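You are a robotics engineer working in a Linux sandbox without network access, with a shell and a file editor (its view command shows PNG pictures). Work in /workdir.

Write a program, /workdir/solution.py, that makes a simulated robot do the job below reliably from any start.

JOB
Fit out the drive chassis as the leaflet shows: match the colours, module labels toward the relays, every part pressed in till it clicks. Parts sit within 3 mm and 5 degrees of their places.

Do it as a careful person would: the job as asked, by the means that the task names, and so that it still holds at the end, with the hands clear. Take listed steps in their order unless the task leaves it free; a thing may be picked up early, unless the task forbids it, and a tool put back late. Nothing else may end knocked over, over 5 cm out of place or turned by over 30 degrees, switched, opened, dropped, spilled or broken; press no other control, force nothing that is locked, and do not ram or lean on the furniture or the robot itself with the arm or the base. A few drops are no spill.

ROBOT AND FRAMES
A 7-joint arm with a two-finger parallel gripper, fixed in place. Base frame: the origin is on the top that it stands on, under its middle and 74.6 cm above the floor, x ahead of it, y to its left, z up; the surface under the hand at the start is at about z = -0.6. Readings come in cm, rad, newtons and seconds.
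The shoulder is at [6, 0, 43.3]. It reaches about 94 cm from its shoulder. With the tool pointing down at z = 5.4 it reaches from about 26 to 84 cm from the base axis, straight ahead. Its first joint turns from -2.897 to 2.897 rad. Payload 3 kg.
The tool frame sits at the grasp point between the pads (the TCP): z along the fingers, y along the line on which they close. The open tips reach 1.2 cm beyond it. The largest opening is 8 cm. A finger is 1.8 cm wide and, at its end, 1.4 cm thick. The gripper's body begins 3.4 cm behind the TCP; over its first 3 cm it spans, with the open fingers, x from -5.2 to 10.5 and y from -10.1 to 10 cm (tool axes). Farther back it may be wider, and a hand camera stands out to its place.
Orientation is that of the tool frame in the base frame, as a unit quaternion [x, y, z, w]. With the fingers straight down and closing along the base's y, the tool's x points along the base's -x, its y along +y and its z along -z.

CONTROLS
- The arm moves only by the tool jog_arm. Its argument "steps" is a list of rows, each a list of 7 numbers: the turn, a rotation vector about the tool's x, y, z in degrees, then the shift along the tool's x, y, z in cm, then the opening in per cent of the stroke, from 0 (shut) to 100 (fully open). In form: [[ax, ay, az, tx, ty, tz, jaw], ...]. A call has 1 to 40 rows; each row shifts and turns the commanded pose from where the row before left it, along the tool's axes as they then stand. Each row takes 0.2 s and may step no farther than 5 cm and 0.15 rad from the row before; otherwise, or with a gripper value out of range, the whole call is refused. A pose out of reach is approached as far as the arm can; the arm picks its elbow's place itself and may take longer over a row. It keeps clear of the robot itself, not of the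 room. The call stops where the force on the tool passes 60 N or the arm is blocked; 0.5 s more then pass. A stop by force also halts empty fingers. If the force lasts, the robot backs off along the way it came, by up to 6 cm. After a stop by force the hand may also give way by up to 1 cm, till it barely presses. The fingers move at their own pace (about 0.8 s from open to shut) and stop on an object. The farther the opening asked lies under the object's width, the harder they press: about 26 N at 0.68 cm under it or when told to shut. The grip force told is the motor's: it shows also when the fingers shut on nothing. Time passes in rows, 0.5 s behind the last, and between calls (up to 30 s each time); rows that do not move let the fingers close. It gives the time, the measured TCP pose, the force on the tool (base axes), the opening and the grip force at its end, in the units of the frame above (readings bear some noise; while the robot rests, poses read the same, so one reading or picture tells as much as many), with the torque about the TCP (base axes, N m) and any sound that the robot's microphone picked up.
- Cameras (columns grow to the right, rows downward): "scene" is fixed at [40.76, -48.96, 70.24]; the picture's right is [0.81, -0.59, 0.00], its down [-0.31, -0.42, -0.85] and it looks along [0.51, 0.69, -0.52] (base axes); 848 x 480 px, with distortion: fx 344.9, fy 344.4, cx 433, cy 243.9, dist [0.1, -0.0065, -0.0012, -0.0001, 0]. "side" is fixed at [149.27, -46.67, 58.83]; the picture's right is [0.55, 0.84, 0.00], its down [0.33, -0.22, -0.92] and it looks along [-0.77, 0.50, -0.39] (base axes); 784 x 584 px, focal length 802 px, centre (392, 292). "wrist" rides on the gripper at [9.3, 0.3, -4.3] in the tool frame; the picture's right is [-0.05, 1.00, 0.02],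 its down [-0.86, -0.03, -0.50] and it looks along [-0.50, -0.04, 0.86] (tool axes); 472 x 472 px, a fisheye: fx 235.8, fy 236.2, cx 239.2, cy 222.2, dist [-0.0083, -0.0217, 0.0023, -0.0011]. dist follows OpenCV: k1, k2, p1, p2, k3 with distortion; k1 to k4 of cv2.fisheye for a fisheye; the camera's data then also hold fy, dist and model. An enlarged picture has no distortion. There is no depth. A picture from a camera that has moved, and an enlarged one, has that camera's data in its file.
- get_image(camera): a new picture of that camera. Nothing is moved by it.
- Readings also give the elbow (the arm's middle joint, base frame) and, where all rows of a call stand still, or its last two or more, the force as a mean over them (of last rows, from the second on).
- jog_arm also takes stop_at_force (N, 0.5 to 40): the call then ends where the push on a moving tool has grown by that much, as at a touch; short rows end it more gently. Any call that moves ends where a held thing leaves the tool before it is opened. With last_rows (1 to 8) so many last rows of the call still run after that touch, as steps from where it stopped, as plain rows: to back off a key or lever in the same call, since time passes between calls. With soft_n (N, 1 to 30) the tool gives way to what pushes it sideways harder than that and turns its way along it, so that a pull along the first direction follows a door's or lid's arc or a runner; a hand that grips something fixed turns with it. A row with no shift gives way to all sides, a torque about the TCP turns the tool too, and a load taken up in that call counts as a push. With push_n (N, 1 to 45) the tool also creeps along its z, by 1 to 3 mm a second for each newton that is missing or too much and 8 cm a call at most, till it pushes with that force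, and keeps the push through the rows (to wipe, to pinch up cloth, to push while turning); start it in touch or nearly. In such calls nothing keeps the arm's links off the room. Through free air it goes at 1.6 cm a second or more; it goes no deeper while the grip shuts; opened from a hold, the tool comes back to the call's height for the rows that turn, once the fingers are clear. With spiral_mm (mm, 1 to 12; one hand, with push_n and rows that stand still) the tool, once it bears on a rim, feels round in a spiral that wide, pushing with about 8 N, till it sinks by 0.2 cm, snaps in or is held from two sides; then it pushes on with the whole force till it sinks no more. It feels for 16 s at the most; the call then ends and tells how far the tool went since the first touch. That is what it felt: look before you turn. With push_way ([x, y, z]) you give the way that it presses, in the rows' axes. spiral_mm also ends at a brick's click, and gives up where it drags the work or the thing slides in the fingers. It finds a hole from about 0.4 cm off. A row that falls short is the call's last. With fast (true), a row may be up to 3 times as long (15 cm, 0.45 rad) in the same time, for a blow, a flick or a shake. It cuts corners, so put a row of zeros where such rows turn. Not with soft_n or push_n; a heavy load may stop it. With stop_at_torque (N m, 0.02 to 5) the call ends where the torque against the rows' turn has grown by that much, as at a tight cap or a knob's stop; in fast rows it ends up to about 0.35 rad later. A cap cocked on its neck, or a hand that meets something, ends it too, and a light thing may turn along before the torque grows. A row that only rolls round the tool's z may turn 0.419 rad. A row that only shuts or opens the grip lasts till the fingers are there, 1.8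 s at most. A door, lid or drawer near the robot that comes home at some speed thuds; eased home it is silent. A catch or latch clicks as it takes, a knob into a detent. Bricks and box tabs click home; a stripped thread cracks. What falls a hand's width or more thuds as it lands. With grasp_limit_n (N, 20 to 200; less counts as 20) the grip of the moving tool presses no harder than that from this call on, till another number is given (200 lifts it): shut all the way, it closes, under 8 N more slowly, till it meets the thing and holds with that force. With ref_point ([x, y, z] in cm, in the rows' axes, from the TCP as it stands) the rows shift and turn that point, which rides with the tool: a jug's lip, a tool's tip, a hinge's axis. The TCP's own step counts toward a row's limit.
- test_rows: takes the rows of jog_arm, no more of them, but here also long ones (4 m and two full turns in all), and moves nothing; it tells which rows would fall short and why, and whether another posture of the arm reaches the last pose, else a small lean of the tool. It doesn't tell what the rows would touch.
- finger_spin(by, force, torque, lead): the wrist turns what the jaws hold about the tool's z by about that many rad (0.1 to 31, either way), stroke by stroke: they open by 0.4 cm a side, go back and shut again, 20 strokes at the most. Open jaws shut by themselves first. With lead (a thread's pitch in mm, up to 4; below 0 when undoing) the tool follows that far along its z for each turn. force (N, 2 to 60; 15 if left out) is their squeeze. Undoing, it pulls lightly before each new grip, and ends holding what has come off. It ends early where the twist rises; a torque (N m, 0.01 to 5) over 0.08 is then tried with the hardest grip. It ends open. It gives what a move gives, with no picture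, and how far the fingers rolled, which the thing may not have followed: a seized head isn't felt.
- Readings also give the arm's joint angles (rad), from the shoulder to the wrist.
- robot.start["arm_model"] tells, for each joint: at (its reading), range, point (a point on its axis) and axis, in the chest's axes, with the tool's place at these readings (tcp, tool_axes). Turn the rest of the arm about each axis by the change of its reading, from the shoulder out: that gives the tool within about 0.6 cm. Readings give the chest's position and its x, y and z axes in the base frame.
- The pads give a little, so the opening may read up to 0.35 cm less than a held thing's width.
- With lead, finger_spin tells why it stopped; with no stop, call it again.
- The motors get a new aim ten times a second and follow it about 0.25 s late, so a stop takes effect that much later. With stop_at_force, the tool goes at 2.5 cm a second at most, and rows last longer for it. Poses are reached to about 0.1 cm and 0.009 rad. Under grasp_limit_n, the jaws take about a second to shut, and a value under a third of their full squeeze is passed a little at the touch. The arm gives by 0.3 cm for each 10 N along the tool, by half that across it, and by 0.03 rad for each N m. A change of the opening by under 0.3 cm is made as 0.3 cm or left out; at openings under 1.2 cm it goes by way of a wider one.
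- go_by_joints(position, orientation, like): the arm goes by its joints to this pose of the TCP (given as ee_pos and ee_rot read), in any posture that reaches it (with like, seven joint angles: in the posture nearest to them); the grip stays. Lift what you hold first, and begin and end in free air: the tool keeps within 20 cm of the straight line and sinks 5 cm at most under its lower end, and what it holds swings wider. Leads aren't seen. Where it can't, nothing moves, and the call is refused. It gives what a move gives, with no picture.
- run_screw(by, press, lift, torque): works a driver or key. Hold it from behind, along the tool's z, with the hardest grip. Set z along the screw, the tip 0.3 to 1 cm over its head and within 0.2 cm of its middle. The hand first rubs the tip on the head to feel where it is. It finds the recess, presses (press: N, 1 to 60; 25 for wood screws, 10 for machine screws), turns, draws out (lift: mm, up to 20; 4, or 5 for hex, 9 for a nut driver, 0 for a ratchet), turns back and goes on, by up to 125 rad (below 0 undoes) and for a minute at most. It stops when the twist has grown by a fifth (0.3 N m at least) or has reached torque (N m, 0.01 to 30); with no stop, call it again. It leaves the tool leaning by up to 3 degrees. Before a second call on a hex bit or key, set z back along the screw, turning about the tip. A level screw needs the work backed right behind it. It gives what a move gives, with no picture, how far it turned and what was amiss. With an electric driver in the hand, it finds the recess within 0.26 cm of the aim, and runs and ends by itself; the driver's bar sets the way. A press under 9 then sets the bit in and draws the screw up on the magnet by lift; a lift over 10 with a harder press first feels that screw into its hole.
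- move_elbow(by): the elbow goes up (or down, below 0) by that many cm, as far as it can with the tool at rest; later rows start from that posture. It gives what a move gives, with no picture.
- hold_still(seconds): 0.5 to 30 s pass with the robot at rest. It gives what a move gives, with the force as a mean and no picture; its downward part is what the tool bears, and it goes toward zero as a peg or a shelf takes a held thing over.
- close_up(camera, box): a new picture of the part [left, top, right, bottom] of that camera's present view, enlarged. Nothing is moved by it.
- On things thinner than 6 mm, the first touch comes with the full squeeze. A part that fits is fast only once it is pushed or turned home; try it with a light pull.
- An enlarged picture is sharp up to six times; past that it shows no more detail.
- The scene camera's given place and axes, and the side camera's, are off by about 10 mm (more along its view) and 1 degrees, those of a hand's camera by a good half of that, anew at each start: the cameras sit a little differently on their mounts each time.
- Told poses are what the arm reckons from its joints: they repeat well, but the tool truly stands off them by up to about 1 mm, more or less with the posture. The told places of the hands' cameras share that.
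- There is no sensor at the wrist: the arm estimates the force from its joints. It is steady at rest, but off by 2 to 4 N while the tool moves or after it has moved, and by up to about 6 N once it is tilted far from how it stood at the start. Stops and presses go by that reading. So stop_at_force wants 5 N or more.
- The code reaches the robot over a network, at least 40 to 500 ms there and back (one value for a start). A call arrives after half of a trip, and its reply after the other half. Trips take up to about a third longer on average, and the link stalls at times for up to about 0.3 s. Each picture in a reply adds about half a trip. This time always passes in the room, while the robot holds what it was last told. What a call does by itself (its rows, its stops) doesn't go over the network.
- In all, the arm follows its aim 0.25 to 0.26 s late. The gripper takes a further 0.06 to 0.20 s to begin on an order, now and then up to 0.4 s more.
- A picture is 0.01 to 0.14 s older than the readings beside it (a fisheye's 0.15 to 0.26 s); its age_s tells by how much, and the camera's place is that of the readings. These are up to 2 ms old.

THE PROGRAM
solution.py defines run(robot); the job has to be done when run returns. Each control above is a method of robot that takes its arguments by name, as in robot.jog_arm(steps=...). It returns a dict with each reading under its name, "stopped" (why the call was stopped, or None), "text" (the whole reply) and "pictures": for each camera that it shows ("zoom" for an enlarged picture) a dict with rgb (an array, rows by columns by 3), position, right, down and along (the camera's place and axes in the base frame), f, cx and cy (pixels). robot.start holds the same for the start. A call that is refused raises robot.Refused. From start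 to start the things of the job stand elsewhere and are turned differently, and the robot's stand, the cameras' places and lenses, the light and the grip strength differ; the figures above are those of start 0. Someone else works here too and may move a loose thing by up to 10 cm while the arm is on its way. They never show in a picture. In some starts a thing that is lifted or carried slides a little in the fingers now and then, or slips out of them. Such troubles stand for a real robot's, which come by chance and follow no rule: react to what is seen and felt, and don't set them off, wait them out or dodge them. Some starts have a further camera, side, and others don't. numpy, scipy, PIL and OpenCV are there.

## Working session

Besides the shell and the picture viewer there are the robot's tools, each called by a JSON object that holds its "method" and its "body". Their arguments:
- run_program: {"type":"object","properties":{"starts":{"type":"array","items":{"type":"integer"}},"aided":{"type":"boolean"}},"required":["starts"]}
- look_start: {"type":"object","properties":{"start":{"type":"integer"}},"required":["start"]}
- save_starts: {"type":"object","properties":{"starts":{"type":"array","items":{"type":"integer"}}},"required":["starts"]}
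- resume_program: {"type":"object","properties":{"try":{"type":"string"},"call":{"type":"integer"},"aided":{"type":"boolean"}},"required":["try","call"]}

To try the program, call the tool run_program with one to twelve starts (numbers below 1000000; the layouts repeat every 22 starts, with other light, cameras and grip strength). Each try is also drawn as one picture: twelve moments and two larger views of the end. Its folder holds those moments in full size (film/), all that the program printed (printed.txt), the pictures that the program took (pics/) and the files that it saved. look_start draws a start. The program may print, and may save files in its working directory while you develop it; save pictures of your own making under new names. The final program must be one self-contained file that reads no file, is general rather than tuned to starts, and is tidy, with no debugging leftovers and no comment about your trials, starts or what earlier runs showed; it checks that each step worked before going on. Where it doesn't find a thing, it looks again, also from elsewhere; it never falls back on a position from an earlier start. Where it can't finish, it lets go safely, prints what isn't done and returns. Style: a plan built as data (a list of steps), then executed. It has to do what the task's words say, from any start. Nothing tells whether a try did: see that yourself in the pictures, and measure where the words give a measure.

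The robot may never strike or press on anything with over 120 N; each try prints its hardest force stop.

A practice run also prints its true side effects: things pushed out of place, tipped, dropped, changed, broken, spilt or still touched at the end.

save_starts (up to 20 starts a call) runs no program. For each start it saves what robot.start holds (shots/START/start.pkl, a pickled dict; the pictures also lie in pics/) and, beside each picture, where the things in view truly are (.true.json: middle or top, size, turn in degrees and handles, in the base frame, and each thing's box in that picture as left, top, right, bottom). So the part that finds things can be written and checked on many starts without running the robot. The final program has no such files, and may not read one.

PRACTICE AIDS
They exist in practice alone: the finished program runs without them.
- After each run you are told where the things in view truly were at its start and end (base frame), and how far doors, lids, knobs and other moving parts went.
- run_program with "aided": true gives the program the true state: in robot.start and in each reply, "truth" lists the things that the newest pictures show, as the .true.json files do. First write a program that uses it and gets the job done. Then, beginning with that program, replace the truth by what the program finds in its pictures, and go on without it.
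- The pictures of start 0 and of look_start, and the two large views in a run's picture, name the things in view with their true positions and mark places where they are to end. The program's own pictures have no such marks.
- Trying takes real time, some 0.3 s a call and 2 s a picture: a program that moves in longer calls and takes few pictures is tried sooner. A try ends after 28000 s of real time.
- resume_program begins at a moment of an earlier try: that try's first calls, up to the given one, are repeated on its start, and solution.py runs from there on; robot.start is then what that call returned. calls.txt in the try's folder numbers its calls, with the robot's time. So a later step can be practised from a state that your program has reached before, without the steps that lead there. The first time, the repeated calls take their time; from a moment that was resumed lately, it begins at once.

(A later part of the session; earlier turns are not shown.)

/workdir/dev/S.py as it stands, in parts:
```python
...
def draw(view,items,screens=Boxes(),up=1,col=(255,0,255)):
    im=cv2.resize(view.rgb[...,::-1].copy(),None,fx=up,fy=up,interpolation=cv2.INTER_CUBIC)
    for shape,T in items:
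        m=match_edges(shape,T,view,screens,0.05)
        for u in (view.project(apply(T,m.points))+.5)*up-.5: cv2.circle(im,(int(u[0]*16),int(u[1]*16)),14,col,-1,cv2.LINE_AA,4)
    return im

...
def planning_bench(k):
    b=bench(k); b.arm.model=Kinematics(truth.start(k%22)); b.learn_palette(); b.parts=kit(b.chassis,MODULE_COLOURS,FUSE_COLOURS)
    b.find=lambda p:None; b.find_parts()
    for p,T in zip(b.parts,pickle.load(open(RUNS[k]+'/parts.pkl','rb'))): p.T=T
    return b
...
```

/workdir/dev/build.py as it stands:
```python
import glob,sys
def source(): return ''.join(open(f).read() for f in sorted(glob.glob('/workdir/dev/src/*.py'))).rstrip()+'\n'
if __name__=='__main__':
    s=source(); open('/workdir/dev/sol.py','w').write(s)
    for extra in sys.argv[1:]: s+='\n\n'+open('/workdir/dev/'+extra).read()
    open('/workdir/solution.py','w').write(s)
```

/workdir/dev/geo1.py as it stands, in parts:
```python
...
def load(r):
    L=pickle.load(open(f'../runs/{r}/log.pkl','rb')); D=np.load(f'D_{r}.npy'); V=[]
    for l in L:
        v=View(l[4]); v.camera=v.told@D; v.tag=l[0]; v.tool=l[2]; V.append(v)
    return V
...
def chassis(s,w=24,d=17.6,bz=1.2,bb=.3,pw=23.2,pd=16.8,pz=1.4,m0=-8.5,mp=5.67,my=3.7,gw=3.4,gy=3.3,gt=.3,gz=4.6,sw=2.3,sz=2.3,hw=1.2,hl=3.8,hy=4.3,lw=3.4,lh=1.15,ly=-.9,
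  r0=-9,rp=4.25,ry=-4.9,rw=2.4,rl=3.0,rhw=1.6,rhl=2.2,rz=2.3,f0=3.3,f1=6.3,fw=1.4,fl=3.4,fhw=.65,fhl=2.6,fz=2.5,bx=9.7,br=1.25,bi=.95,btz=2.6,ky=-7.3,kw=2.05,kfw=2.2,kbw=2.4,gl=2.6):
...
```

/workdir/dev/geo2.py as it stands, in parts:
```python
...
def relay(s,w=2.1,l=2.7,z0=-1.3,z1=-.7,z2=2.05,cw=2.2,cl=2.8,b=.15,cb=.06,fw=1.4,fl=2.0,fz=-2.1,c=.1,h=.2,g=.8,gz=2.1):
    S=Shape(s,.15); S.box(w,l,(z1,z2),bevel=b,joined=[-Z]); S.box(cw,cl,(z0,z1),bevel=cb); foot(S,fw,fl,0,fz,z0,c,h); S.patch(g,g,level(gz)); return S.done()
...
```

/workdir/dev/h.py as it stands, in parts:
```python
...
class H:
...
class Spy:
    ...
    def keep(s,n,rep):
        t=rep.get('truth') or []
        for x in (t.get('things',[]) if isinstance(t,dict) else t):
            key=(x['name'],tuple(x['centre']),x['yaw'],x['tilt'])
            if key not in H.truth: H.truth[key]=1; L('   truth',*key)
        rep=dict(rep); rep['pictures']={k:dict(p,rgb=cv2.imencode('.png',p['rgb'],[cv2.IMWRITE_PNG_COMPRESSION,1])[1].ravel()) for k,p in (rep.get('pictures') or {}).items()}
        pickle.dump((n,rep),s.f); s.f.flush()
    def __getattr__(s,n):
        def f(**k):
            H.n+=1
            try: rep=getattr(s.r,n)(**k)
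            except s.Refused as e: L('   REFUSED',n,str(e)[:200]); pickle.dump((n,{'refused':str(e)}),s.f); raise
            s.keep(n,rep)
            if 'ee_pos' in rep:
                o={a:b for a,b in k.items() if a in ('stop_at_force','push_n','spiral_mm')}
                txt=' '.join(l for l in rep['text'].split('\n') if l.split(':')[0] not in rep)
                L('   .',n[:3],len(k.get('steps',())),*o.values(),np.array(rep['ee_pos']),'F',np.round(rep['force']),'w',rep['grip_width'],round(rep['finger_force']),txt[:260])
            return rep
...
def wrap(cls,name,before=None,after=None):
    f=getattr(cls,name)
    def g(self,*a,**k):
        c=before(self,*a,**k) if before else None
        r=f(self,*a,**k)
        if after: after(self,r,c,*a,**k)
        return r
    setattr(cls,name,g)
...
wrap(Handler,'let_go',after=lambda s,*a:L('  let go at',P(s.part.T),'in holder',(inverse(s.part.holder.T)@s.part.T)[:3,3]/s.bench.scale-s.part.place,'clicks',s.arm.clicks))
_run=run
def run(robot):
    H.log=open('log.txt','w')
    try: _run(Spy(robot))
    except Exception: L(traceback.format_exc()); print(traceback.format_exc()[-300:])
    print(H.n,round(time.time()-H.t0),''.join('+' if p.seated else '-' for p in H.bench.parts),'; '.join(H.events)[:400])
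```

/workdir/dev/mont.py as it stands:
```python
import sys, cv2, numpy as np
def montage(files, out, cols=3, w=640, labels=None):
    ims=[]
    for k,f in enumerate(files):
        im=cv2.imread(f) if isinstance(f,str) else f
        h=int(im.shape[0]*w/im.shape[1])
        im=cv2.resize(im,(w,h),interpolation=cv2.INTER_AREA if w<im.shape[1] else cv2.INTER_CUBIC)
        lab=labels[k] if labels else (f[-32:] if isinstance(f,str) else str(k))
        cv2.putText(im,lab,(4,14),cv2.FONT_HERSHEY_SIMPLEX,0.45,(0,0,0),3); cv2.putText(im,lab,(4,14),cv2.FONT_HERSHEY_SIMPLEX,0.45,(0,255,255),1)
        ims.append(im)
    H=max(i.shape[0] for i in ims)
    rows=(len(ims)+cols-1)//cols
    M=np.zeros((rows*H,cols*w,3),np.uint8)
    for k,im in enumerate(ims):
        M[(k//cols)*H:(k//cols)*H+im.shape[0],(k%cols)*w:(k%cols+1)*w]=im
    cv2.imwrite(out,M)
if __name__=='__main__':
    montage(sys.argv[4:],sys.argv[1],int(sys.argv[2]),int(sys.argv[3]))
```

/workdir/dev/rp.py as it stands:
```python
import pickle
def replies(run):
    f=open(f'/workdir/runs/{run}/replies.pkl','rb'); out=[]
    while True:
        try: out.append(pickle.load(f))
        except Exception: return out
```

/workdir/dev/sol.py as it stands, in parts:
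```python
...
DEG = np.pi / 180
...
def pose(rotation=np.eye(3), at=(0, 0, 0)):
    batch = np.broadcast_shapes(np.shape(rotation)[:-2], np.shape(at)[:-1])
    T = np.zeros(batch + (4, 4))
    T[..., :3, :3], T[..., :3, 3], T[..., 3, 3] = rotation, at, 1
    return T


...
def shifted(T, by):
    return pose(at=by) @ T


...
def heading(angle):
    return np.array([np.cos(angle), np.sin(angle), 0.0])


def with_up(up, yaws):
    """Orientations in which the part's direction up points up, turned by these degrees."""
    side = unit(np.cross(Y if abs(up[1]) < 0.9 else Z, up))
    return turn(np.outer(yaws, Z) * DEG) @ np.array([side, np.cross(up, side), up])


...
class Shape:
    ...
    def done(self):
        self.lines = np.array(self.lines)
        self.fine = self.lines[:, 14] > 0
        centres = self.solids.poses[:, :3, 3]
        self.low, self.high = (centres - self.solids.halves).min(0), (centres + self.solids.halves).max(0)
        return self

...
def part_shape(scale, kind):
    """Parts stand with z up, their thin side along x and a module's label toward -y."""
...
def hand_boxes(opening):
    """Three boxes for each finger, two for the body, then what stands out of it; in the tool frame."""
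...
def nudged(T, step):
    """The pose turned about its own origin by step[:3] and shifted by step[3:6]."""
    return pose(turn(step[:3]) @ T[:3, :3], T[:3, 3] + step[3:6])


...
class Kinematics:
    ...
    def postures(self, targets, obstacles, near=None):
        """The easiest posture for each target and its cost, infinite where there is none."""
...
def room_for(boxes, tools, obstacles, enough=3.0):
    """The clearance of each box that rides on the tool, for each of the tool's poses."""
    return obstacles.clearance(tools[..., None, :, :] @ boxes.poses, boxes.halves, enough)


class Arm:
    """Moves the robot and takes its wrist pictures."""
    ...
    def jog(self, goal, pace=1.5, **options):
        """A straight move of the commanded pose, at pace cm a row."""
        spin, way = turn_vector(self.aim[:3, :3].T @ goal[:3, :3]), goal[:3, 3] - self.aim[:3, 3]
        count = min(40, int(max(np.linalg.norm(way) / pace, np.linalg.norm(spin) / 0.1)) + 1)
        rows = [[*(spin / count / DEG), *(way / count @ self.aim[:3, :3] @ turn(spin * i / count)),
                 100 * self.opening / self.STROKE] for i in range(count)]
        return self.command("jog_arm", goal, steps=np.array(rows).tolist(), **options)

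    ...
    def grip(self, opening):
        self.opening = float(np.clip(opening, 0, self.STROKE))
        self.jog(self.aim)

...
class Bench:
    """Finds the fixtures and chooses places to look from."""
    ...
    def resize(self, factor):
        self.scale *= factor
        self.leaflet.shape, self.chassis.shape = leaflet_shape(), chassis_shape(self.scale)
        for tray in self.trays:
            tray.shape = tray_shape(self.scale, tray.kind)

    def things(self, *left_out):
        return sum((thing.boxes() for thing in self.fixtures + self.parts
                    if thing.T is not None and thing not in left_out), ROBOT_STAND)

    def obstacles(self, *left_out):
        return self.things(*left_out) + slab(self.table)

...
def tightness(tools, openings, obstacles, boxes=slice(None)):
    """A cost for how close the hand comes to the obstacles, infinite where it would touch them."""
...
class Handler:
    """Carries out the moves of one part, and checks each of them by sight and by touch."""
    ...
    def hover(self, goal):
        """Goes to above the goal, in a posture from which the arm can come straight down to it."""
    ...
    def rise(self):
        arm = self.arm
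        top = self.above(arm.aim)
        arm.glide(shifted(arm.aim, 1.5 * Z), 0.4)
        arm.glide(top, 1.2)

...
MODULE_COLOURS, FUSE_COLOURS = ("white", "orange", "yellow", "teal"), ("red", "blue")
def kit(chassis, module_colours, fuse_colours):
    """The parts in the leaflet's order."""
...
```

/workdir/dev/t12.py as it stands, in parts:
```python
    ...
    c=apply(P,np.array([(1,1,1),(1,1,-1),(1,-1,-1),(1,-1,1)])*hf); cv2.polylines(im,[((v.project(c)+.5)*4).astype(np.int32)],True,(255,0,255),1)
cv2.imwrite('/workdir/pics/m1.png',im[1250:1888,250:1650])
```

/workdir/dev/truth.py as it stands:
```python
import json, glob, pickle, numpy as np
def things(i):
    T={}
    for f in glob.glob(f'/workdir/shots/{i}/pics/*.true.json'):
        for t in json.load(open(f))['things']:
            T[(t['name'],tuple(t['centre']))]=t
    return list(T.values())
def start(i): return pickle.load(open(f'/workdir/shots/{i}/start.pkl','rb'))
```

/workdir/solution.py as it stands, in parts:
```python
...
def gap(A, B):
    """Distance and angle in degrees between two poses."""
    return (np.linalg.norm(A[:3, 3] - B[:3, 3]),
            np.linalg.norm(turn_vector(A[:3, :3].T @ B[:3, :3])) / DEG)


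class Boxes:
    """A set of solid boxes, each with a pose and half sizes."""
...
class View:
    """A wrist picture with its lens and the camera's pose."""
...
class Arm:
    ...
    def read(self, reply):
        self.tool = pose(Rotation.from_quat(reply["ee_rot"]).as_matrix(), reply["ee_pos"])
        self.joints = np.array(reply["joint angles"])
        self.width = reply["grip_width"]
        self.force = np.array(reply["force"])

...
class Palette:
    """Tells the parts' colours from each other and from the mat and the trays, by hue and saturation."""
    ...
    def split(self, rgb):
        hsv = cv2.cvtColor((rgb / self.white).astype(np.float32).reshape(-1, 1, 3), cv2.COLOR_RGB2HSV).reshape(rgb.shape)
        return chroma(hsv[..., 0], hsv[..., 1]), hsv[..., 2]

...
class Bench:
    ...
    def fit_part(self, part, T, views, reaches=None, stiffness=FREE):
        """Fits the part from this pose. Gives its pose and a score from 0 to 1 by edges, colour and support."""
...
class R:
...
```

```bash
cd /workdir/runs; cat $(ls -d 013*)/log.txt | cut -c1-150
```

```text
321.0 {'seconds': 0.5} [40.   38.62  6.1 ] [ 1.  -0.2 -0.8] [ 0.8   0.07 -0.8 ] 2.52 [([40.0, 38.7, 4.9], 133.0, 0)] []
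321.9 {} [39.99 38.6   6.01] [-0.5 -2.4  4.5] 0 2.52 [([40.0, 38.7, 4.8], 133.0, 0)] []
322.8 {} [39.98 38.6   5.88] [-0.7 -2.2 10.9] 0 2.52 [([40.0, 38.7, 4.7], 133.0, 0)] []
323.7 {} [39.98 38.61  5.85] [-2.9 -4.1 16.9] 0 2.52 [([40.0, 38.7, 4.6], 133.0, 0)] []
324.6 {} [39.99 38.62  5.71] [-1.2 -1.3 20.5] 0 2.52 [([40.0, 38.7, 4.5], 133.0, 0)] []
325.5 {} [40.   38.62  5.71] [-1.1 -0.9 23.2] 0 2.52 [([40.0, 38.7, 4.5], 133.0, 0)] []
326.4 {} [40.   38.62  5.7 ] [-2.1 -1.2 25.4] 0 2.52 [([40.0, 38.7, 4.5], 133.0, 0)] []
327.3 {} [39.98 38.6   5.3 ] [ 2.8  1.1 16.3] 0 2.52 [([40.0, 38.7, 4.1], 133.0, 0)] ['heard: snap']
328.2 {} [39.99 38.61  5.24] [-0.5 -1.3 20.5] 0 2.52 [([40.0, 38.7, 4.0], 133.0, 0)] []
329.1 {} [39.99 38.61  5.24] [-3.5 -2.4 24.7] 0 2.52 [([40.0, 38.7, 4.0], 133.0, 0)] []
330.2 {} [39.99 38.61  5.23] [ 3.7  5.5 12.4] 0 2.52 [([40.0, 38.7, 4.0], 133.0, 0)] []
331.3 {} [39.99 38.61  5.23] [4.  4.5 6.5] 0 2.52 [([40.0, 38.7, 4.0], 133.0, 0)] []
332.4 {} [39.99 38.61  5.23] [ 1.4 -2.1  7.7] 0 2.52 [([40.0, 38.7, 4.0], 133.0, 0)] []
333.5 {} [39.99 38.61  5.23] [0.8 1.1 5.5] 0 2.52 [([40.0, 38.7, 4.0], 133.0, 0)] []
335.0 {} [39.99 38.61  5.22] [2.4 0.  1. ] [2.22 0.09 1.08] 3.64 [([40.0, 38.7, 4.0], 133.0, 0)] []
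336.7 {} [39.98 38.46  9.91] [1.  0.1 0.2] 0 3.64 [([40.0, 38.7, 4.0], 133.0, 0)] []
340.4 {'seconds': 3} [39.97 38.47  9.88] [ 1.1 -0.1  0.4] [ 1.11 -0.01  0.27] 3.64 [([40.0, 38.7, 4.0], 133.0, 0)] []
342.1 {} [39.94 38.47  4.95] [ 0.9 -0.1  0.2] 0 3.64 [([40.0, 38.7, 4.0], 133.0, 0)] []
343.4 {} [39.89 38.51  4.98] [0.6 1.  0.7] [0.88 0.48 0.76] 2.52 [([40.0, 38.7, 4.0], 133.0, 0)] []
344.4 {} [39.89 38.5   4.98] [ 2.4  1.5 -5.3] 0 2.52 [([40.0, 38.7, 4.0], 133.0, 0)] []
345.4 {} [39.89 38.53  4.97] [  3.7   2.1 -11.1] 0 2.52 [([40.0, 38.7, 4.0], 133.0, 0)] []
346.2 {} [39.87 38.51  4.98] [  3.5   2.6 -13.8] 0 2.52 [([40.0, 38.7, 4.0], 133.0, 0)] []
347.1 {} [39.79 38.43  5.11] [  0.6   2.5 -14.5] 0 2.52 [([39.9, 38.6, 4.2], 133.0, 0)] []
348.1 {} [39.85 38.46  5.93] [-3.4 -3.4 -3.9] 0 2.52 [([40.0, 38.6, 5.0], 133.0, 0)] ['heard: pop']
349.4 {} [39.9  38.48  6.02] [-3.6 -2.1 -4.2] 0 2.52 [([40.0, 38.6, 5.1], 133.0, 0)] []
350.9 {} [39.93 38.5   6.05] [-1.1 -0.6 -0.9] [-0.73 -1.41 -1.76] 3.64 [([40.0, 38.6, 4.8], 133.0, 1)] []
352.6 {} [39.92 38.5  11.07] [ 2.7 -0.7 -1.3] 0 3.64 [([40.0, 38.6, 4.8], 133.0, 1)] []
353.9 {} [39.92 38.52 11.06] [ 2.9 -0.6 -1.1] [ 2.85 -0.6  -1.12] 0.0 [([40.0, 38.6, 4.8], 133.0, 1)] []
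355.5 {} [39.4  38.08  9.15] [ 1.9 -0.2  0.7] 0 0.0 [([40.0, 38.6, 4.8], 133.0, 1)] []
356.4 {} [39.41 38.13  9.06] [0.6 0.2 3.1] 0 0.0 [([40.0, 38.7, 4.8], 133.0, 1)] []
357.4 {} [39.46 38.18  8.96] [-0.2 -0.2  7.3] 0 0.0 [([40.0, 38.7, 4.7], 133.0, 2)] []
358.2 {} [39.46 38.18  8.91] [-1.5 -1.6 12.8] 0 0.0 [([40.0, 38.7, 4.6], 133.0, 2)] []
359.2 {} [39.45 38.18  8.89] [-2.8 -2.9 17.1] 0 0.0 [([40.0, 38.7, 4.6], 133.0, 3)] []
360.1 {} [39.45 38.17  8.77] [-2.1 -2.7 21.5] 0 0.0 [([40.0, 38.7, 4.5], 133.0, 2)] []
361.0 {} [39.45 38.18  8.77] [-2.3 -1.1 26. ] 0 0.0 [([40.0, 38.7, 4.5], 133.0, 2)] []
361.9 {} [39.45 38.18  8.77] [-3.9 -2.7 31.2] 0 0.0 [([40.0, 38.7, 4.5], 133.0, 2)] []
362.8 {} [39.44 38.18  8.77] [-2.5 -2.8 37.5] 0 0.0 [([40.0, 38.7, 4.5], 133.0, 2)] []
363.7 {} [39.44 38.18  8.76] [-4.  -4.4 42.5] 0 0.0 [([40.0, 38.7, 4.5], 133.0, 2)] []
364.9 {} [39.37 38.15  8.26] [ 1.   0.8 -0.3] 0 0.0 [([39.9, 38.6, 4.0], 133.0, 0)] ['heard: snap', 'stopped in row 1: the force on the tool ']
367.2 {} [39.36 38.13 14.17] [ 0.3 -0.1 -2.6] 0 0.0 [([39.9, 38.6, 4.0], 133.0, 0)] []
370.9 {'seconds': 3} [39.36 38.13 14.18] [ 0.3 -0.2 -2.7] [ 0.28 -0.1  -2.71] 0.0 [([39.9, 38.6, 4.0], 133.0, 0)] []
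```

```bash
cd /workdir/runs/011_start119 && awk -F'[][]' '$2>=284 && $2<=305' log.txt | grep -E "orange drive" | cut -c1-6,36-80 | tr '\n' ' '; cd ../011_start116; echo; grep -E "let go|SETBACK|PLAN|sight|measure|refit" log.txt | cut -c1-150; awk -F'[][]' '$2>=250 && $2<=277' log.txt | grep -E "orange|INSP" | cut -c1-120
```

```text
[284] (56.2, 32.8, 3.5) 127.0 0 [285] (56.3, 32.8, 4.9) 127.0 0 [286] (56.3, 32.8, 12.9) 127.0 0 [287] (36.4, 42.6, 12.0) 133.0 2 [291] (36.3, 42.6, 8.0) 132.0 5 [294] (36.2, 42.6, 7.5) 133.0 0 [295] (36.3, 42.7, 7.1) 133.0 0 [296] (36.2, 42.6, 4.9) 133.0 0 [297] (36.3, 42.7, 4.8) 132.0 2 [298] (36.3, 42.7, 4.7) 133.0 2 [299] (36.3, 42.7, 4.6) 133.0 2 [300] (36.3, 42.7, 4.5) 133.0 2 [301] (36.3, 42.7, 4.4) 133.0 2 [303] (36.3, 42.6, 4.5) 133.0 3 
[186] PLAN white module x+0/+0 o1.6 w2.50>seat:1 tcp[0.  0.  0.3] to[48.9  24.35  4.61] 186
[190]   sight 0.94 d[-0.01 -0.02 -0.01] r[-0.3 -0.   0. ]
[192]   sight 0.91 d[ 0.01 -0.01  0.01] r[0.2 0.2 0.4]
[200]   measure 0.88 d[ 0.02 -0.   -0.03] r[ 0.4 -0.4 -0.1] [48.95 24.24 13.1 ] up[-0.01 -0.01  1.  ]
[201]   refit chassis 0.86 d[-0.01  0.03 -0.02] r[-0. -0.  0.]
[203]   measure 0.86 d[-0.04 -0.03  0.  ] r[ 0.1  0.  -0.2] [48.95 24.28  8.58] up[-0. -0.  1.]
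[204]   refit chassis 0.85 d[ 0.01 -0.01 -0.  ] r[ 0. -0. -0.]
[208] SETBACK it didn't come down where it should
[209]   let go at [48.94 24.43  5.31] up[-0.01  0.01  1.  ] in holder [ 0.03 -0.06  0.75] clicks 0
[217] PLAN white module x-2/+0 o1.6 w2.50>seat:1 tcp[0.  0.  0.3] to[48.9  24.37  4.59] 236
[223]   sight 0.91 d[0.03 0.02 0.  ] r[-0.1 -0.3  0. ]
[225]   sight 0.91 d[0.02 0.01 0.03] r[ 0.  -0.1  0. ]
[233]   measure 0.88 d[0.02 0.02 0.  ] r[ 0.3  0.9 -0.1] [48.92 24.41 13.08] up[ 0.01 -0.02  1.  ]
[234]   refit chassis 0.94 d[ 0.01 -0.   -0.  ] r[-0. -0.  0.]
[236]   measure 0.86 d[-0.   -0.02  0.  ] r[-0.   0.1 -0.1] [48.93 24.4   8.65] up[-0.  0.  1.]
[237]   refit chassis 0.93 d[ 0.01  0.01 -0.01] r[-0. -0. -0.]
[241] SETBACK it didn't come down where it should
[242]   let go at [48.8  24.34  5.23] up[-0.    0.02  1.  ] in holder [0.01 0.12 0.68] clicks 0
[250] PLAN orange module y+37/-52 o1.0 w6.15>stand:10 tcp[1.64 0.   2.88] to[63.  13.   4.9] 292
[255]   sight 0.98 d[0.01 0.01 0.02] r[ 0.1 -0.3 -0. ]
[257] SETBACK it doesn't lie where it did
[277] SETBACK there is no place to look from
    goal = shifted(goal, self.sight(views))
  File "solution.py", line 1602, in sight
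    views = list(itertools.islice(sights := self.look_round(point, radius), 2))
    sight = sights[self.visit(tools, costs + steepness * sights[:, 2])]
[250] INSPECT white module [48.8  24.34  5.23] 0.89 [48.83 24.26  5.3 ] up[0.02 0.05 1.  ]
[250] PLAN orange module y+37/-52 o1.0 w6.15>stand:10 tcp[1.64 0.   2.88] to[63.  13.   4.9] 292
[256]    truth orange drive module (74.1, 21.6, 1.2) -50.0 90
[265] INSPECT orange module [67.69 21.69  1.25] 0.0 None
[271] INSPECT orange module [67.5  22.    1.43] 0.0 None
[277] INSPECT orange module [50.5  31.    1.43] 0.05 None
```

```bash
cd /workdir/dev && export OMP_NUM_THREADS=1 OPENBLAS_NUM_THREADS=1
cat > g7.py <<'E'
from S import *
out={}
for k in (119,131,110):
    b=planning_bench(k); out[round(float(b.chassis.T[0,3]))]=(b.scale,[t.T.round(4).tolist() for t in b.fixtures+b.parts])
open('d7.py','w').write('DATA='+repr(out).replace('np.float64','')+'\n')
E
python3 g7.py; cat > x7.py <<'E'
def run(robot):
    np.set_printoptions(precision=1,suppress=True)
    tr=lambda r:(lambda t:t.get('things',[]) if isinstance(t,dict) else t)(r.get('truth') or [])
    cx=[t for t in tr(robot.start) if t['name']=='drive chassis'][0]['centre'][0]
    s,Ts=DATA[min(DATA,key=lambda k:abs(k-cx))]
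    arm=Arm(robot); b=Bench(arm); b.resize(s/b.scale); b.parts=kit(b.chassis,MODULE_COLOURS,FUSE_COLOURS)
    for t,T in zip(b.fixtures+b.parts,Ts): t.T=pose(Rotation.from_matrix(np.array(T)[:3,:3]).as_matrix(),np.array(T)[:3,3])
    for p in b.parts: p.shape=part_shape(s,p.kind)
    arm.jog(shifted(arm.aim,Z*max(0,42-arm.tool[2,3])),4); arm.grip(0); done=set(); f=open('log.txt','w')
    def truth(p):
        t=min(tr(robot.get_image(camera='wrist')),key=lambda t:np.linalg.norm(t['centre']-p.T[:3,3])+99*(p.kind not in t['name'])); return np.r_[t['centre'],t['yaw'],t['tilt']]
    for p in b.parts[::-1]:
        if abs(p.T[2,0])<.95 or p.kind in done or np.hypot(p.T[0,3]-6,p.T[1,3])>73: continue
        ob=b.obstacles(p); top=p.T[:3,3]+(p.shape.high[0]+1.2)*Z
        tools=pose(with_up(-Z,range(0,360,15)),top); c=tightness(tools,np.zeros(24),ob)+arm.model.postures(tools,ob)[1]
        if np.isinf(c.min()): continue
        g=tools[c.argmin()]; h=Handler(b,p)
        ways=[heading(a*DEG) for a in range(0,360,15)]
        w=max(ways,key=lambda w:sum(min(room_for(p.shape.solids,shifted(p.T,d*w),b.things(p)).min(),room_for(hand_boxes(0),shifted(g,d*w),b.things(p)).min()) for d in (1,2,3)))
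        try: h.hover(g)
        except Setback as e: print(e,file=f); continue
        done.add(p.kind); t0=truth(p)
        arm.jog(shifted(g,.6*Z),.5); arm.jog(shifted(g,-.6*Z),.12,stop_at_force=7); dz=arm.tool[2,3]-g[2,3]
        arm.jog(shifted(arm.aim,-.2*Z),.1); F0=arm.force; a=arm.tool[:3,3]
        arm.jog(shifted(arm.aim,3*w),.3); F1=arm.force; t1=truth(p); m=arm.tool[:3,3]-a
        arm.jog(nudged(arm.aim,np.r_[0,0,.35,0,0,0])); t2=truth(p); h.rise()
        print(p.name,'dz%.2f'%dz,F0,F1,'tool',m,'part',t1-t0,'turn20',t2-t1,file=f,flush=True)
E
python3 build.py d7.py x7.py
```

```text
(no output)
```

{"method": "run_program", "body": {"starts": [119,131,110], "aided": true}}

```text
start 119: the program ran to its end; ended at 46 s after 27 calls; force stops 0; side effects: none; picture: runs/014_start119/film.png
truly, at the start (base frame, cm): drive chassis middle [37.0, 47.0, 1.6], turned 133.0 degrees; white power module middle [46.6, 25.6, 3.5], turned 127.0 degrees; orange drive module middle [56.3, 32.8, 3.5], turned 127.0 degrees; yellow drive module middle [50.9, 39.7, 2.4], turned -49.0 degrees; teal drive module middle [51.5, 19.1, 3.5], turned 127.0 degrees; white terminal plug middle [28.3, 71.9, 0.2], turned 65.0 degrees; orange terminal plug middle [24.6, 76.4, 0.2], turned 91.0 degrees; yellow terminal plug middle [15.2, 62.0, 1.9], turned -39.0 degrees; teal terminal plug middle [24.3, 64.0, 1.9], turned -39.0 degrees; plug-in relay middle [24.6, 54.4, 0.4], turned 8.0 degrees; plug-in relay middle [10.7, 65.6, 2.6], turned -39.0 degrees; plug-in relay middle [14.6, 51.9, 2.6], turned -39.0 degrees; red flat fuse middle [7.4, 57.7, 1.9], turned 141.0 degrees; blue flat fuse middle [1.8, 52.7, -0.1], turned -23.0 degrees; clock battery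 middle [4.9, 59.2, 2.9], turned -73.0 degrees; chassis module board middle [53.9, 25.9, 0.4], turned 127.0 degrees
truly, at the end (base frame, cm): drive chassis middle [37.0, 47.0, 1.6], turned 133.0 degrees; white power module middle [46.6, 25.6, 3.5], turned 127.0 degrees; orange drive module middle [56.3, 32.8, 3.5], turned 127.0 degrees; yellow drive module middle [50.9, 39.7, 2.4], turned -49.0 degrees; teal drive module middle [51.5, 19.1, 3.5], turned 127.0 degrees; white terminal plug middle [28.3, 71.9, 0.2], turned 65.0 degrees; orange terminal plug middle [24.6, 76.4, 0.2], turned 91.0 degrees; yellow terminal plug middle [15.2, 62.0, 1.9], turned -39.0 degrees; teal terminal plug middle [24.3, 64.0, 1.9], turned -39.0 degrees; plug-in relay middle [26.8, 56.5, 0.4], turned 28.0 degrees; plug-in relay middle [10.7, 65.6, 2.6], turned -39.0 degrees; plug-in relay middle [14.6, 51.9, 2.6], turned -39.0 degrees; red flat fuse middle [7.4, 57.7, 1.9], turned 141.0 degrees; blue flat fuse middle [3.4, 50.2, -0.1], turned -5.0 degrees; clock battery middle [4.9, 59.2, 2.9], turned -73.0 degrees; chassis plug board middle [14.3, 60.9, 0.4], turned 141.0 degrees

start 131: the program ran to its end; ended at 44 s after 27 calls; force stops 0; side effects: none; picture: runs/014_start131/film.png
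truly, at the start (base frame, cm): drive chassis middle [57.3, 27.0, 1.9], turned 0.0 degrees; white power module middle [47.8, -6.8, 3.7], turned 102.0 degrees; orange drive module middle [55.5, 10.9, 1.6], turned 97.0 degrees; yellow drive module middle [70.5, 4.6, 1.0], turned 110.0 degrees; teal drive module middle [46.2, 0.8, 3.7], turned 102.0 degrees; white terminal plug middle [61.8, 61.9, 0.5], turned -21.0 degrees; orange terminal plug middle [57.9, 39.7, 0.5], turned -88.0 degrees; yellow terminal plug middle [54.1, 50.4, 2.1], turned -90.0 degrees; teal terminal plug middle [66.8, 50.7, 0.5], turned -168.0 degrees; plug-in relay middle [54.1, 44.8, 2.8], turned -90.0 degrees; plug-in relay middle [54.0, 56.0, 2.8], turned -90.0 degrees; plug-in relay middle [46.2, 44.8, 2.8], turned -90.0 degrees; red flat fuse middle [38.8, 41.0, 0.2], turned 96.0 degrees; blue flat fuse middle [38.5, 44.6, 0.2], turned -103.0 degrees; clock battery middle [47.2, 57.0, 3.2], turned 109.0 degrees; chassis module board middle [52.7, -1.8, 0.7], turned 102.0 degrees
truly, at the end (base frame, cm): drive chassis middle [57.3, 27.0, 1.9], turned 0.0 degrees; white power module middle [47.8, -6.8, 3.7], turned 102.0 degrees; orange drive module middle [55.5, 10.9, 1.6], turned 97.0 degrees; yellow drive module middle [73.3, 4.5, 1.0], turned 113.0 degrees; teal drive module middle [46.2, 0.8, 3.7], turned 102.0 degrees; white terminal plug middle [61.8, 61.9, 0.5], turned -21.0 degrees; orange terminal plug middle [59.4, 38.0, 0.5], turned -80.0 degrees; yellow terminal plug middle [54.1, 50.4, 2.1], turned -90.0 degrees; teal terminal plug middle [66.8, 50.7, 0.5], turned -168.0 degrees; plug-in relay middle [54.1, 44.8, 2.8], turned -90.0 degrees; plug-in relay middle [54.0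, 56.0, 2.8], turned -90.0 degrees; plug-in relay middle [46.2, 44.8, 2.8], turned -90.0 degrees; red flat fuse middle [38.8, 41.0, 0.2], turned 96.0 degrees; blue flat fuse middle [38.5, 44.6, 0.2], turned -103.0 degrees; clock battery middle [47.2, 57.0, 3.2], turned 109.0 degrees; chassis module board middle [52.7, -1.8, 0.7], turned 102.0 degrees

start 110: the program ran to its end; ended at 78 s after 41 calls; force stops 0; side effects: none; picture: runs/014_start110/film.png
truly, at the start (base frame, cm): drive chassis middle [50.7, 13.8, 1.6], turned 103.0 degrees; white power module middle [11.8, 35.5, 0.6], turned -37.0 degrees; orange drive module middle [31.2, 6.9, 0.6], turned 35.0 degrees; yellow drive module middle [34.9, 18.3, 0.6], turned 174.0 degrees; teal drive module middle [30.1, 39.3, 0.6], turned -101.0 degrees; white terminal plug middle [65.1, 0.9, 0.1], turned -105.0 degrees; orange terminal plug middle [79.7, 3.9, 1.8], turned -7.0 degrees; yellow terminal plug middle [64.1, 18.5, 0.1], turned -146.0 degrees; teal terminal plug middle [73.6, -1.4, 0.1], turned 140.0 degrees; plug-in relay middle [87.6, 13.8, 0.4], turned 105.0 degrees; plug-in relay middle [80.9, 11.1, 2.6], turned 171.0 degrees; plug-in relay middle [79.6, 29.2, 0.4], turned -130.0 degrees; red flat fuse middle [71.8, 29.7, -0.1], turned 170.0 degrees; blue flat fuse middle [67.9, 30.6, -0.1], turned -97.0 degrees; clock battery middle [82.5, 21.2, 2.9], turned -165.0 degrees; chassis module board middle [23.0, 23.0, 0.3], turned -21.0 degrees
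truly, at the end (base frame, cm): drive chassis middle [50.7, 13.8, 1.6], turned 103.0 degrees; white power module middle [11.8, 35.5, 0.6], turned -37.0 degrees; orange drive module middle [31.2, 6.9, 0.6], turned 35.0 degrees; yellow drive module middle [34.9, 18.3, 0.6], turned 174.0 degrees; teal drive module middle [27.6, 40.8, 0.6], turned -87.0 degrees; white terminal plug middle [65.1, 0.9, 0.1], turned -105.0 degrees; orange terminal plug middle [79.7, 3.9, 1.8], turned -7.0 degrees; yellow terminal plug middle [64.1, 18.5, 0.1], turned -146.0 degrees; teal terminal plug middle [72.9, -3.7, 0.1], turned 157.0 degrees; plug-in relay middle [87.6, 13.8, 0.4], turned 105.0 degrees; plug-in relay middle [80.9, 11.1, 2.6], turned 171.0 degrees; plug-in relay middle [79.6, 29.2, 0.4], turned -130.0 degrees; red flat fuse middle [71.8, 29.7, -0.1], turned 170.0 degrees; blue flat fuse middle [64.9, 30.6, -0.1], turned -77.0 degrees; clock battery middle [82.5, 21.2, 2.9], turned -165.0 degrees; chassis module board middle [23.0, 23.0, 0.3], turned -21.0 degrees
```

```bash
cd /workdir/runs; tail -n 9 014*/log.txt | cut -c1-190
```

```text
==> 014_start110/log.txt <==
blue fuse dz-0.00 [1.  0.7 4.9] [ 3.1 -1.3  1.7] tool [-2.8 -0.   0. ] part [-2.9  0.   0.  -2.   0. ] turn20 [-0.1  0.  -0.1 22.   0. ]
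teal plug dz0.05 [-2.1 -1.6  6. ] [1.7 4.7 5.1] tool [-0.7 -2.9  0. ] part [  -0.5   -2.3    0.  -270.     0. ] turn20 [ -0.2   0.    0.  -36.    0. ]
teal module dz0.03 [ 1.5 -1.2  7.5] [ 3.6 -2.7  3.9] tool [-2.5  1.6  0. ] part [-2.5  1.5  0.  12.   0. ] turn20 [0. 0. 0. 3. 0.]

==> 014_start119/log.txt <==
blue fuse dz0.13 [ 0.3 -0.4  4.6] [0.3 2.4 4.1] tool [ 1.5 -2.5 -0. ] part [ 1.5 -2.5  0.  -3.   1. ] turn20 [  0.1   0.    0.1 201.    5. ]
relay K1 dz0.03 [-0.4 -0.8  6.6] [-1.1 -0.8  7.2] tool [2.1 2.1 0. ] part [2.1 2.1 0.  0.  0. ] turn20 [ 0.1  0.1  0.  16.  -1. ]

==> 014_start131/log.txt <==
orange plug dz0.01 [-2.3 -1.   6.7] [-2.8  2.4  4.9] tool [ 2. -2.  0.] part [ 1.7 -1.4  0.   0.   0. ] turn20 [-0.1 -0.1  0.   8.   0. ]
yellow module dz0.02 [-3.4 -0.8  5.8] [-2.8 -0.9  4.2] tool [ 2.9 -0.   0. ] part [ 2.8  0.   0.  -1.   0. ] turn20 [ 0.  -0.1  0.   1.   0. ]
```

```bash
cd /workdir/dev && export OMP_NUM_THREADS=1 OPENBLAS_NUM_THREADS=1 && python3 - <<'E'
s=open('h.py').read()
s=s.replace("_run=run\n",'''wrap(Arm,'develop',after=lambda s,r,*a:setattr(r,'n',H.n))
def snap(label,thing,T,views):
    b=H.bench; things=b.fixtures+b.parts
    pickle.dump(dict(n=H.n,label=label,i=things.index(thing),T=T,Ts=[t.T for t in things],seated=[t.seated for t in things],scale=b.scale,tool=b.arm.tool,joints=b.arm.joints,width=b.arm.width,mount=b.arm.mount_error,
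        views=[dict(v.__dict__,rgb=None,hand=(v.hand.poses,v.hand.halves)) for v in views],palette=vars(b.palette),edge=None if H.edge else b.from_edge),H.snaps); H.snaps.flush(); H.edge=True
H.edge=False; H.snapped=-1
def snap_fit(s,part,T,views,*a,**k):
    if H.snapped!=H.n:
        names=[f.name for f in traceback.extract_stack()]
        H.snapped=H.n; snap(([n for n in ('sight','measure','inspect') if n in names]+['other'])[0],part,T,views)
wrap(Bench,'fit_part',snap_fit)
wrap(Bench,'refit',lambda s,h,views,*a:snap('refit',h,h.T,views))
wrap(Planner,'__init__',lambda s,b,p:snap('plan',p,p.T,[]))
_run=run
''').replace("H.log=open('log.txt','w')","H.log=open('log.txt','w'); H.snaps=open('snaps.pkl','wb')")
s=s.replace("""txt=' '.join(l for l in rep['text'].split('\\n') if l.split(':')[0] not in rep)""","""txt=' '.join(l.split(';')[0].replace('the force on the tool changed by as much as was asked','touch') for l in rep['text'].split('\\n') if l.split(':')[0] not in rep or l[:5] in ('heard','stopp'))""")
open('h.py','w').write(s)
E
cat >> rp.py <<'E'
def loadall(p):
    f=open(p,'rb'); out=[]
    while True:
        try: out.append(pickle.load(f))
        except Exception: return out
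import cv2
def unpack(r): return dict(r,pictures={k:dict(p,rgb=cv2.imdecode(p['rgb'],1)) for k,p in r['pictures'].items()})
class Replay:
    class Refused(Exception): pass
    def __init__(s,run): s.R=replies(run); s.start=unpack(s.R[0][1]); s.i=0
    def __getattr__(s,n):
        def f(**k):
            s.i+=1; m,r=s.R[s.i]; assert m==n,(s.i,m,n)
            if 'refused' in r: raise s.Refused(r['refused'])
            return unpack(r)
        return f
E
cat > D.py <<'E'
from S import *
from rp import *
class Run:
    def __init__(s,name):
        s.name=name; s.R=replies(name); s.snaps=loadall(f'/workdir/runs/{name}/snaps.pkl'); s.start=unpack(s.R[0][1]); s.shapes={}
    def at(s,n,label=None): return [x for x in s.snaps if x['n']<=n and (label is None or x['label']==label)][-1]
    def view(s,d):
        v=View.__new__(View); v.__dict__.update(d); v.hand=Boxes(*d['hand']); v.rgb=list(unpack(s.R[d['n']][1])['pictures'].values())[0]['rgb']; return v
    def bench(s,x):
        b=Bench(Arm(s)); b.resize(x['scale']/b.scale); b.parts=kit(b.chassis,MODULE_COLOURS,FUSE_COLOURS); a=b.arm
        a.tool=a.aim=x['tool']; a.joints=x['joints']; a.width=x['width']; a.mount_error=x['mount']
        for p in b.parts: p.shape=s.shapes.setdefault(p.kind,part_shape(b.scale,p.kind))
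        for t,T,k in zip(b.fixtures+b.parts,x['Ts'],x['seated']): t.T=T; t.seated=k
        b.palette=Palette.__new__(Palette); vars(b.palette).update(x['palette']); b.from_edge=s.snaps[0]['edge']
        return b,(b.fixtures+b.parts)[x['i']],[s.view(d) for d in x['views']]
    def truth(s,n,thing,T):
        t=s.R[n][1].get('truth') or []; t=[x for x in (t.get('things',[]) if isinstance(t,dict) else t) if thing.kind in x['name']]
        return min(t,key=lambda x:np.linalg.norm(x['centre']-T[:3,3]),default=None)
def show(ims,cols=4,w=380,labels=None): montage(ims,'/workdir/pics/m1.png',cols,w,labels)
E
python3 build.py h.py; mkdir -p /tmp/rp && cd /tmp/rp && time python3 -c "
import sys; sys.path[:0]=['/workdir','/workdir/dev']
import solution,rp; solution.run(rp.Replay('011_start119'))" | cut -c1-100; cp snaps.pkl /workdir/runs/011_start119/; cd /workdir/dev; python3 - <<'E'
from D import *
r=Run('011_start119'); rows=[]
for x in r.snaps:
    if x['label'] in ('sight','measure'):
        b,p,vs=r.bench(x); T,sc=b.fit_part(p,x['T'],vs); rows.append((sc,x['n'],x['label'],p.name,gap(T,x['T']),draw(vs[-1],[(p.shape,T)])))
print(sorted(round(float(a[0]),2) for a in rows))
rows.sort(key=lambda a:a[0]-a[4][1]/30)
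show([a[5] for a in rows[:12]],4,380,[f'{a[1]} {a[2]} {a[0]:.2f} d{a[4][0]:.2f} r{a[4][1]:.0f}' for a in rows])
E
```

```text
1307 112 -+-----------+ 232:it didn't come down where it; 265:it didn't come down where it; 340:it d
[0.01, 0.69, 0.73, 0.74, 0.74, 0.74, 0.75, 0.76, 0.78, 0.79, 0.8, 0.8, 0.81, 0.82, 0.82, 0.82, 0.83, 0.83, 0.84, 0.84, 0.84, 0.84, 0.85, 0.85, 0.85, 0.85, 0.86, 0.86, 0.87, 0.87, 0.88, 0.88, 0.88, 0.88, 0.89, 0.89, 0.89, 0.89, 0.9, 0.9, 0.9, 0.9, 0.91, 0.91, 0.91, 0.91, 0.91, 0.91, 0.91, 0.91, 0.92, 0.92, 0.93, 0.93, 0.93, 0.93, 0.93, 0.93, 0.93, 0.93, 0.93, 0.93, 0.94, 0.94, 0.94, 0.94, 0.94, 0.94, 0.94, 0.95, 0.95, 0.95, 0.95, 0.95, 0.95, 0.95, 0.95, 0.95, 0.95, 0.95, 0.96, 0.96, 0.96, 0.96, 0.96, 0.97, 0.97, 0.97, 0.97, 0.97, 0.97, 0.97, 0.97, 0.97, 0.97, 0.97, 0.97, 0.98, 0.98, 0.98, 0.98, 0.98, 0.98, 0.98, 0.98, 0.98, 0.98]
real	1m52.956s
user	1m50.547s
sys	0m1.708s
```

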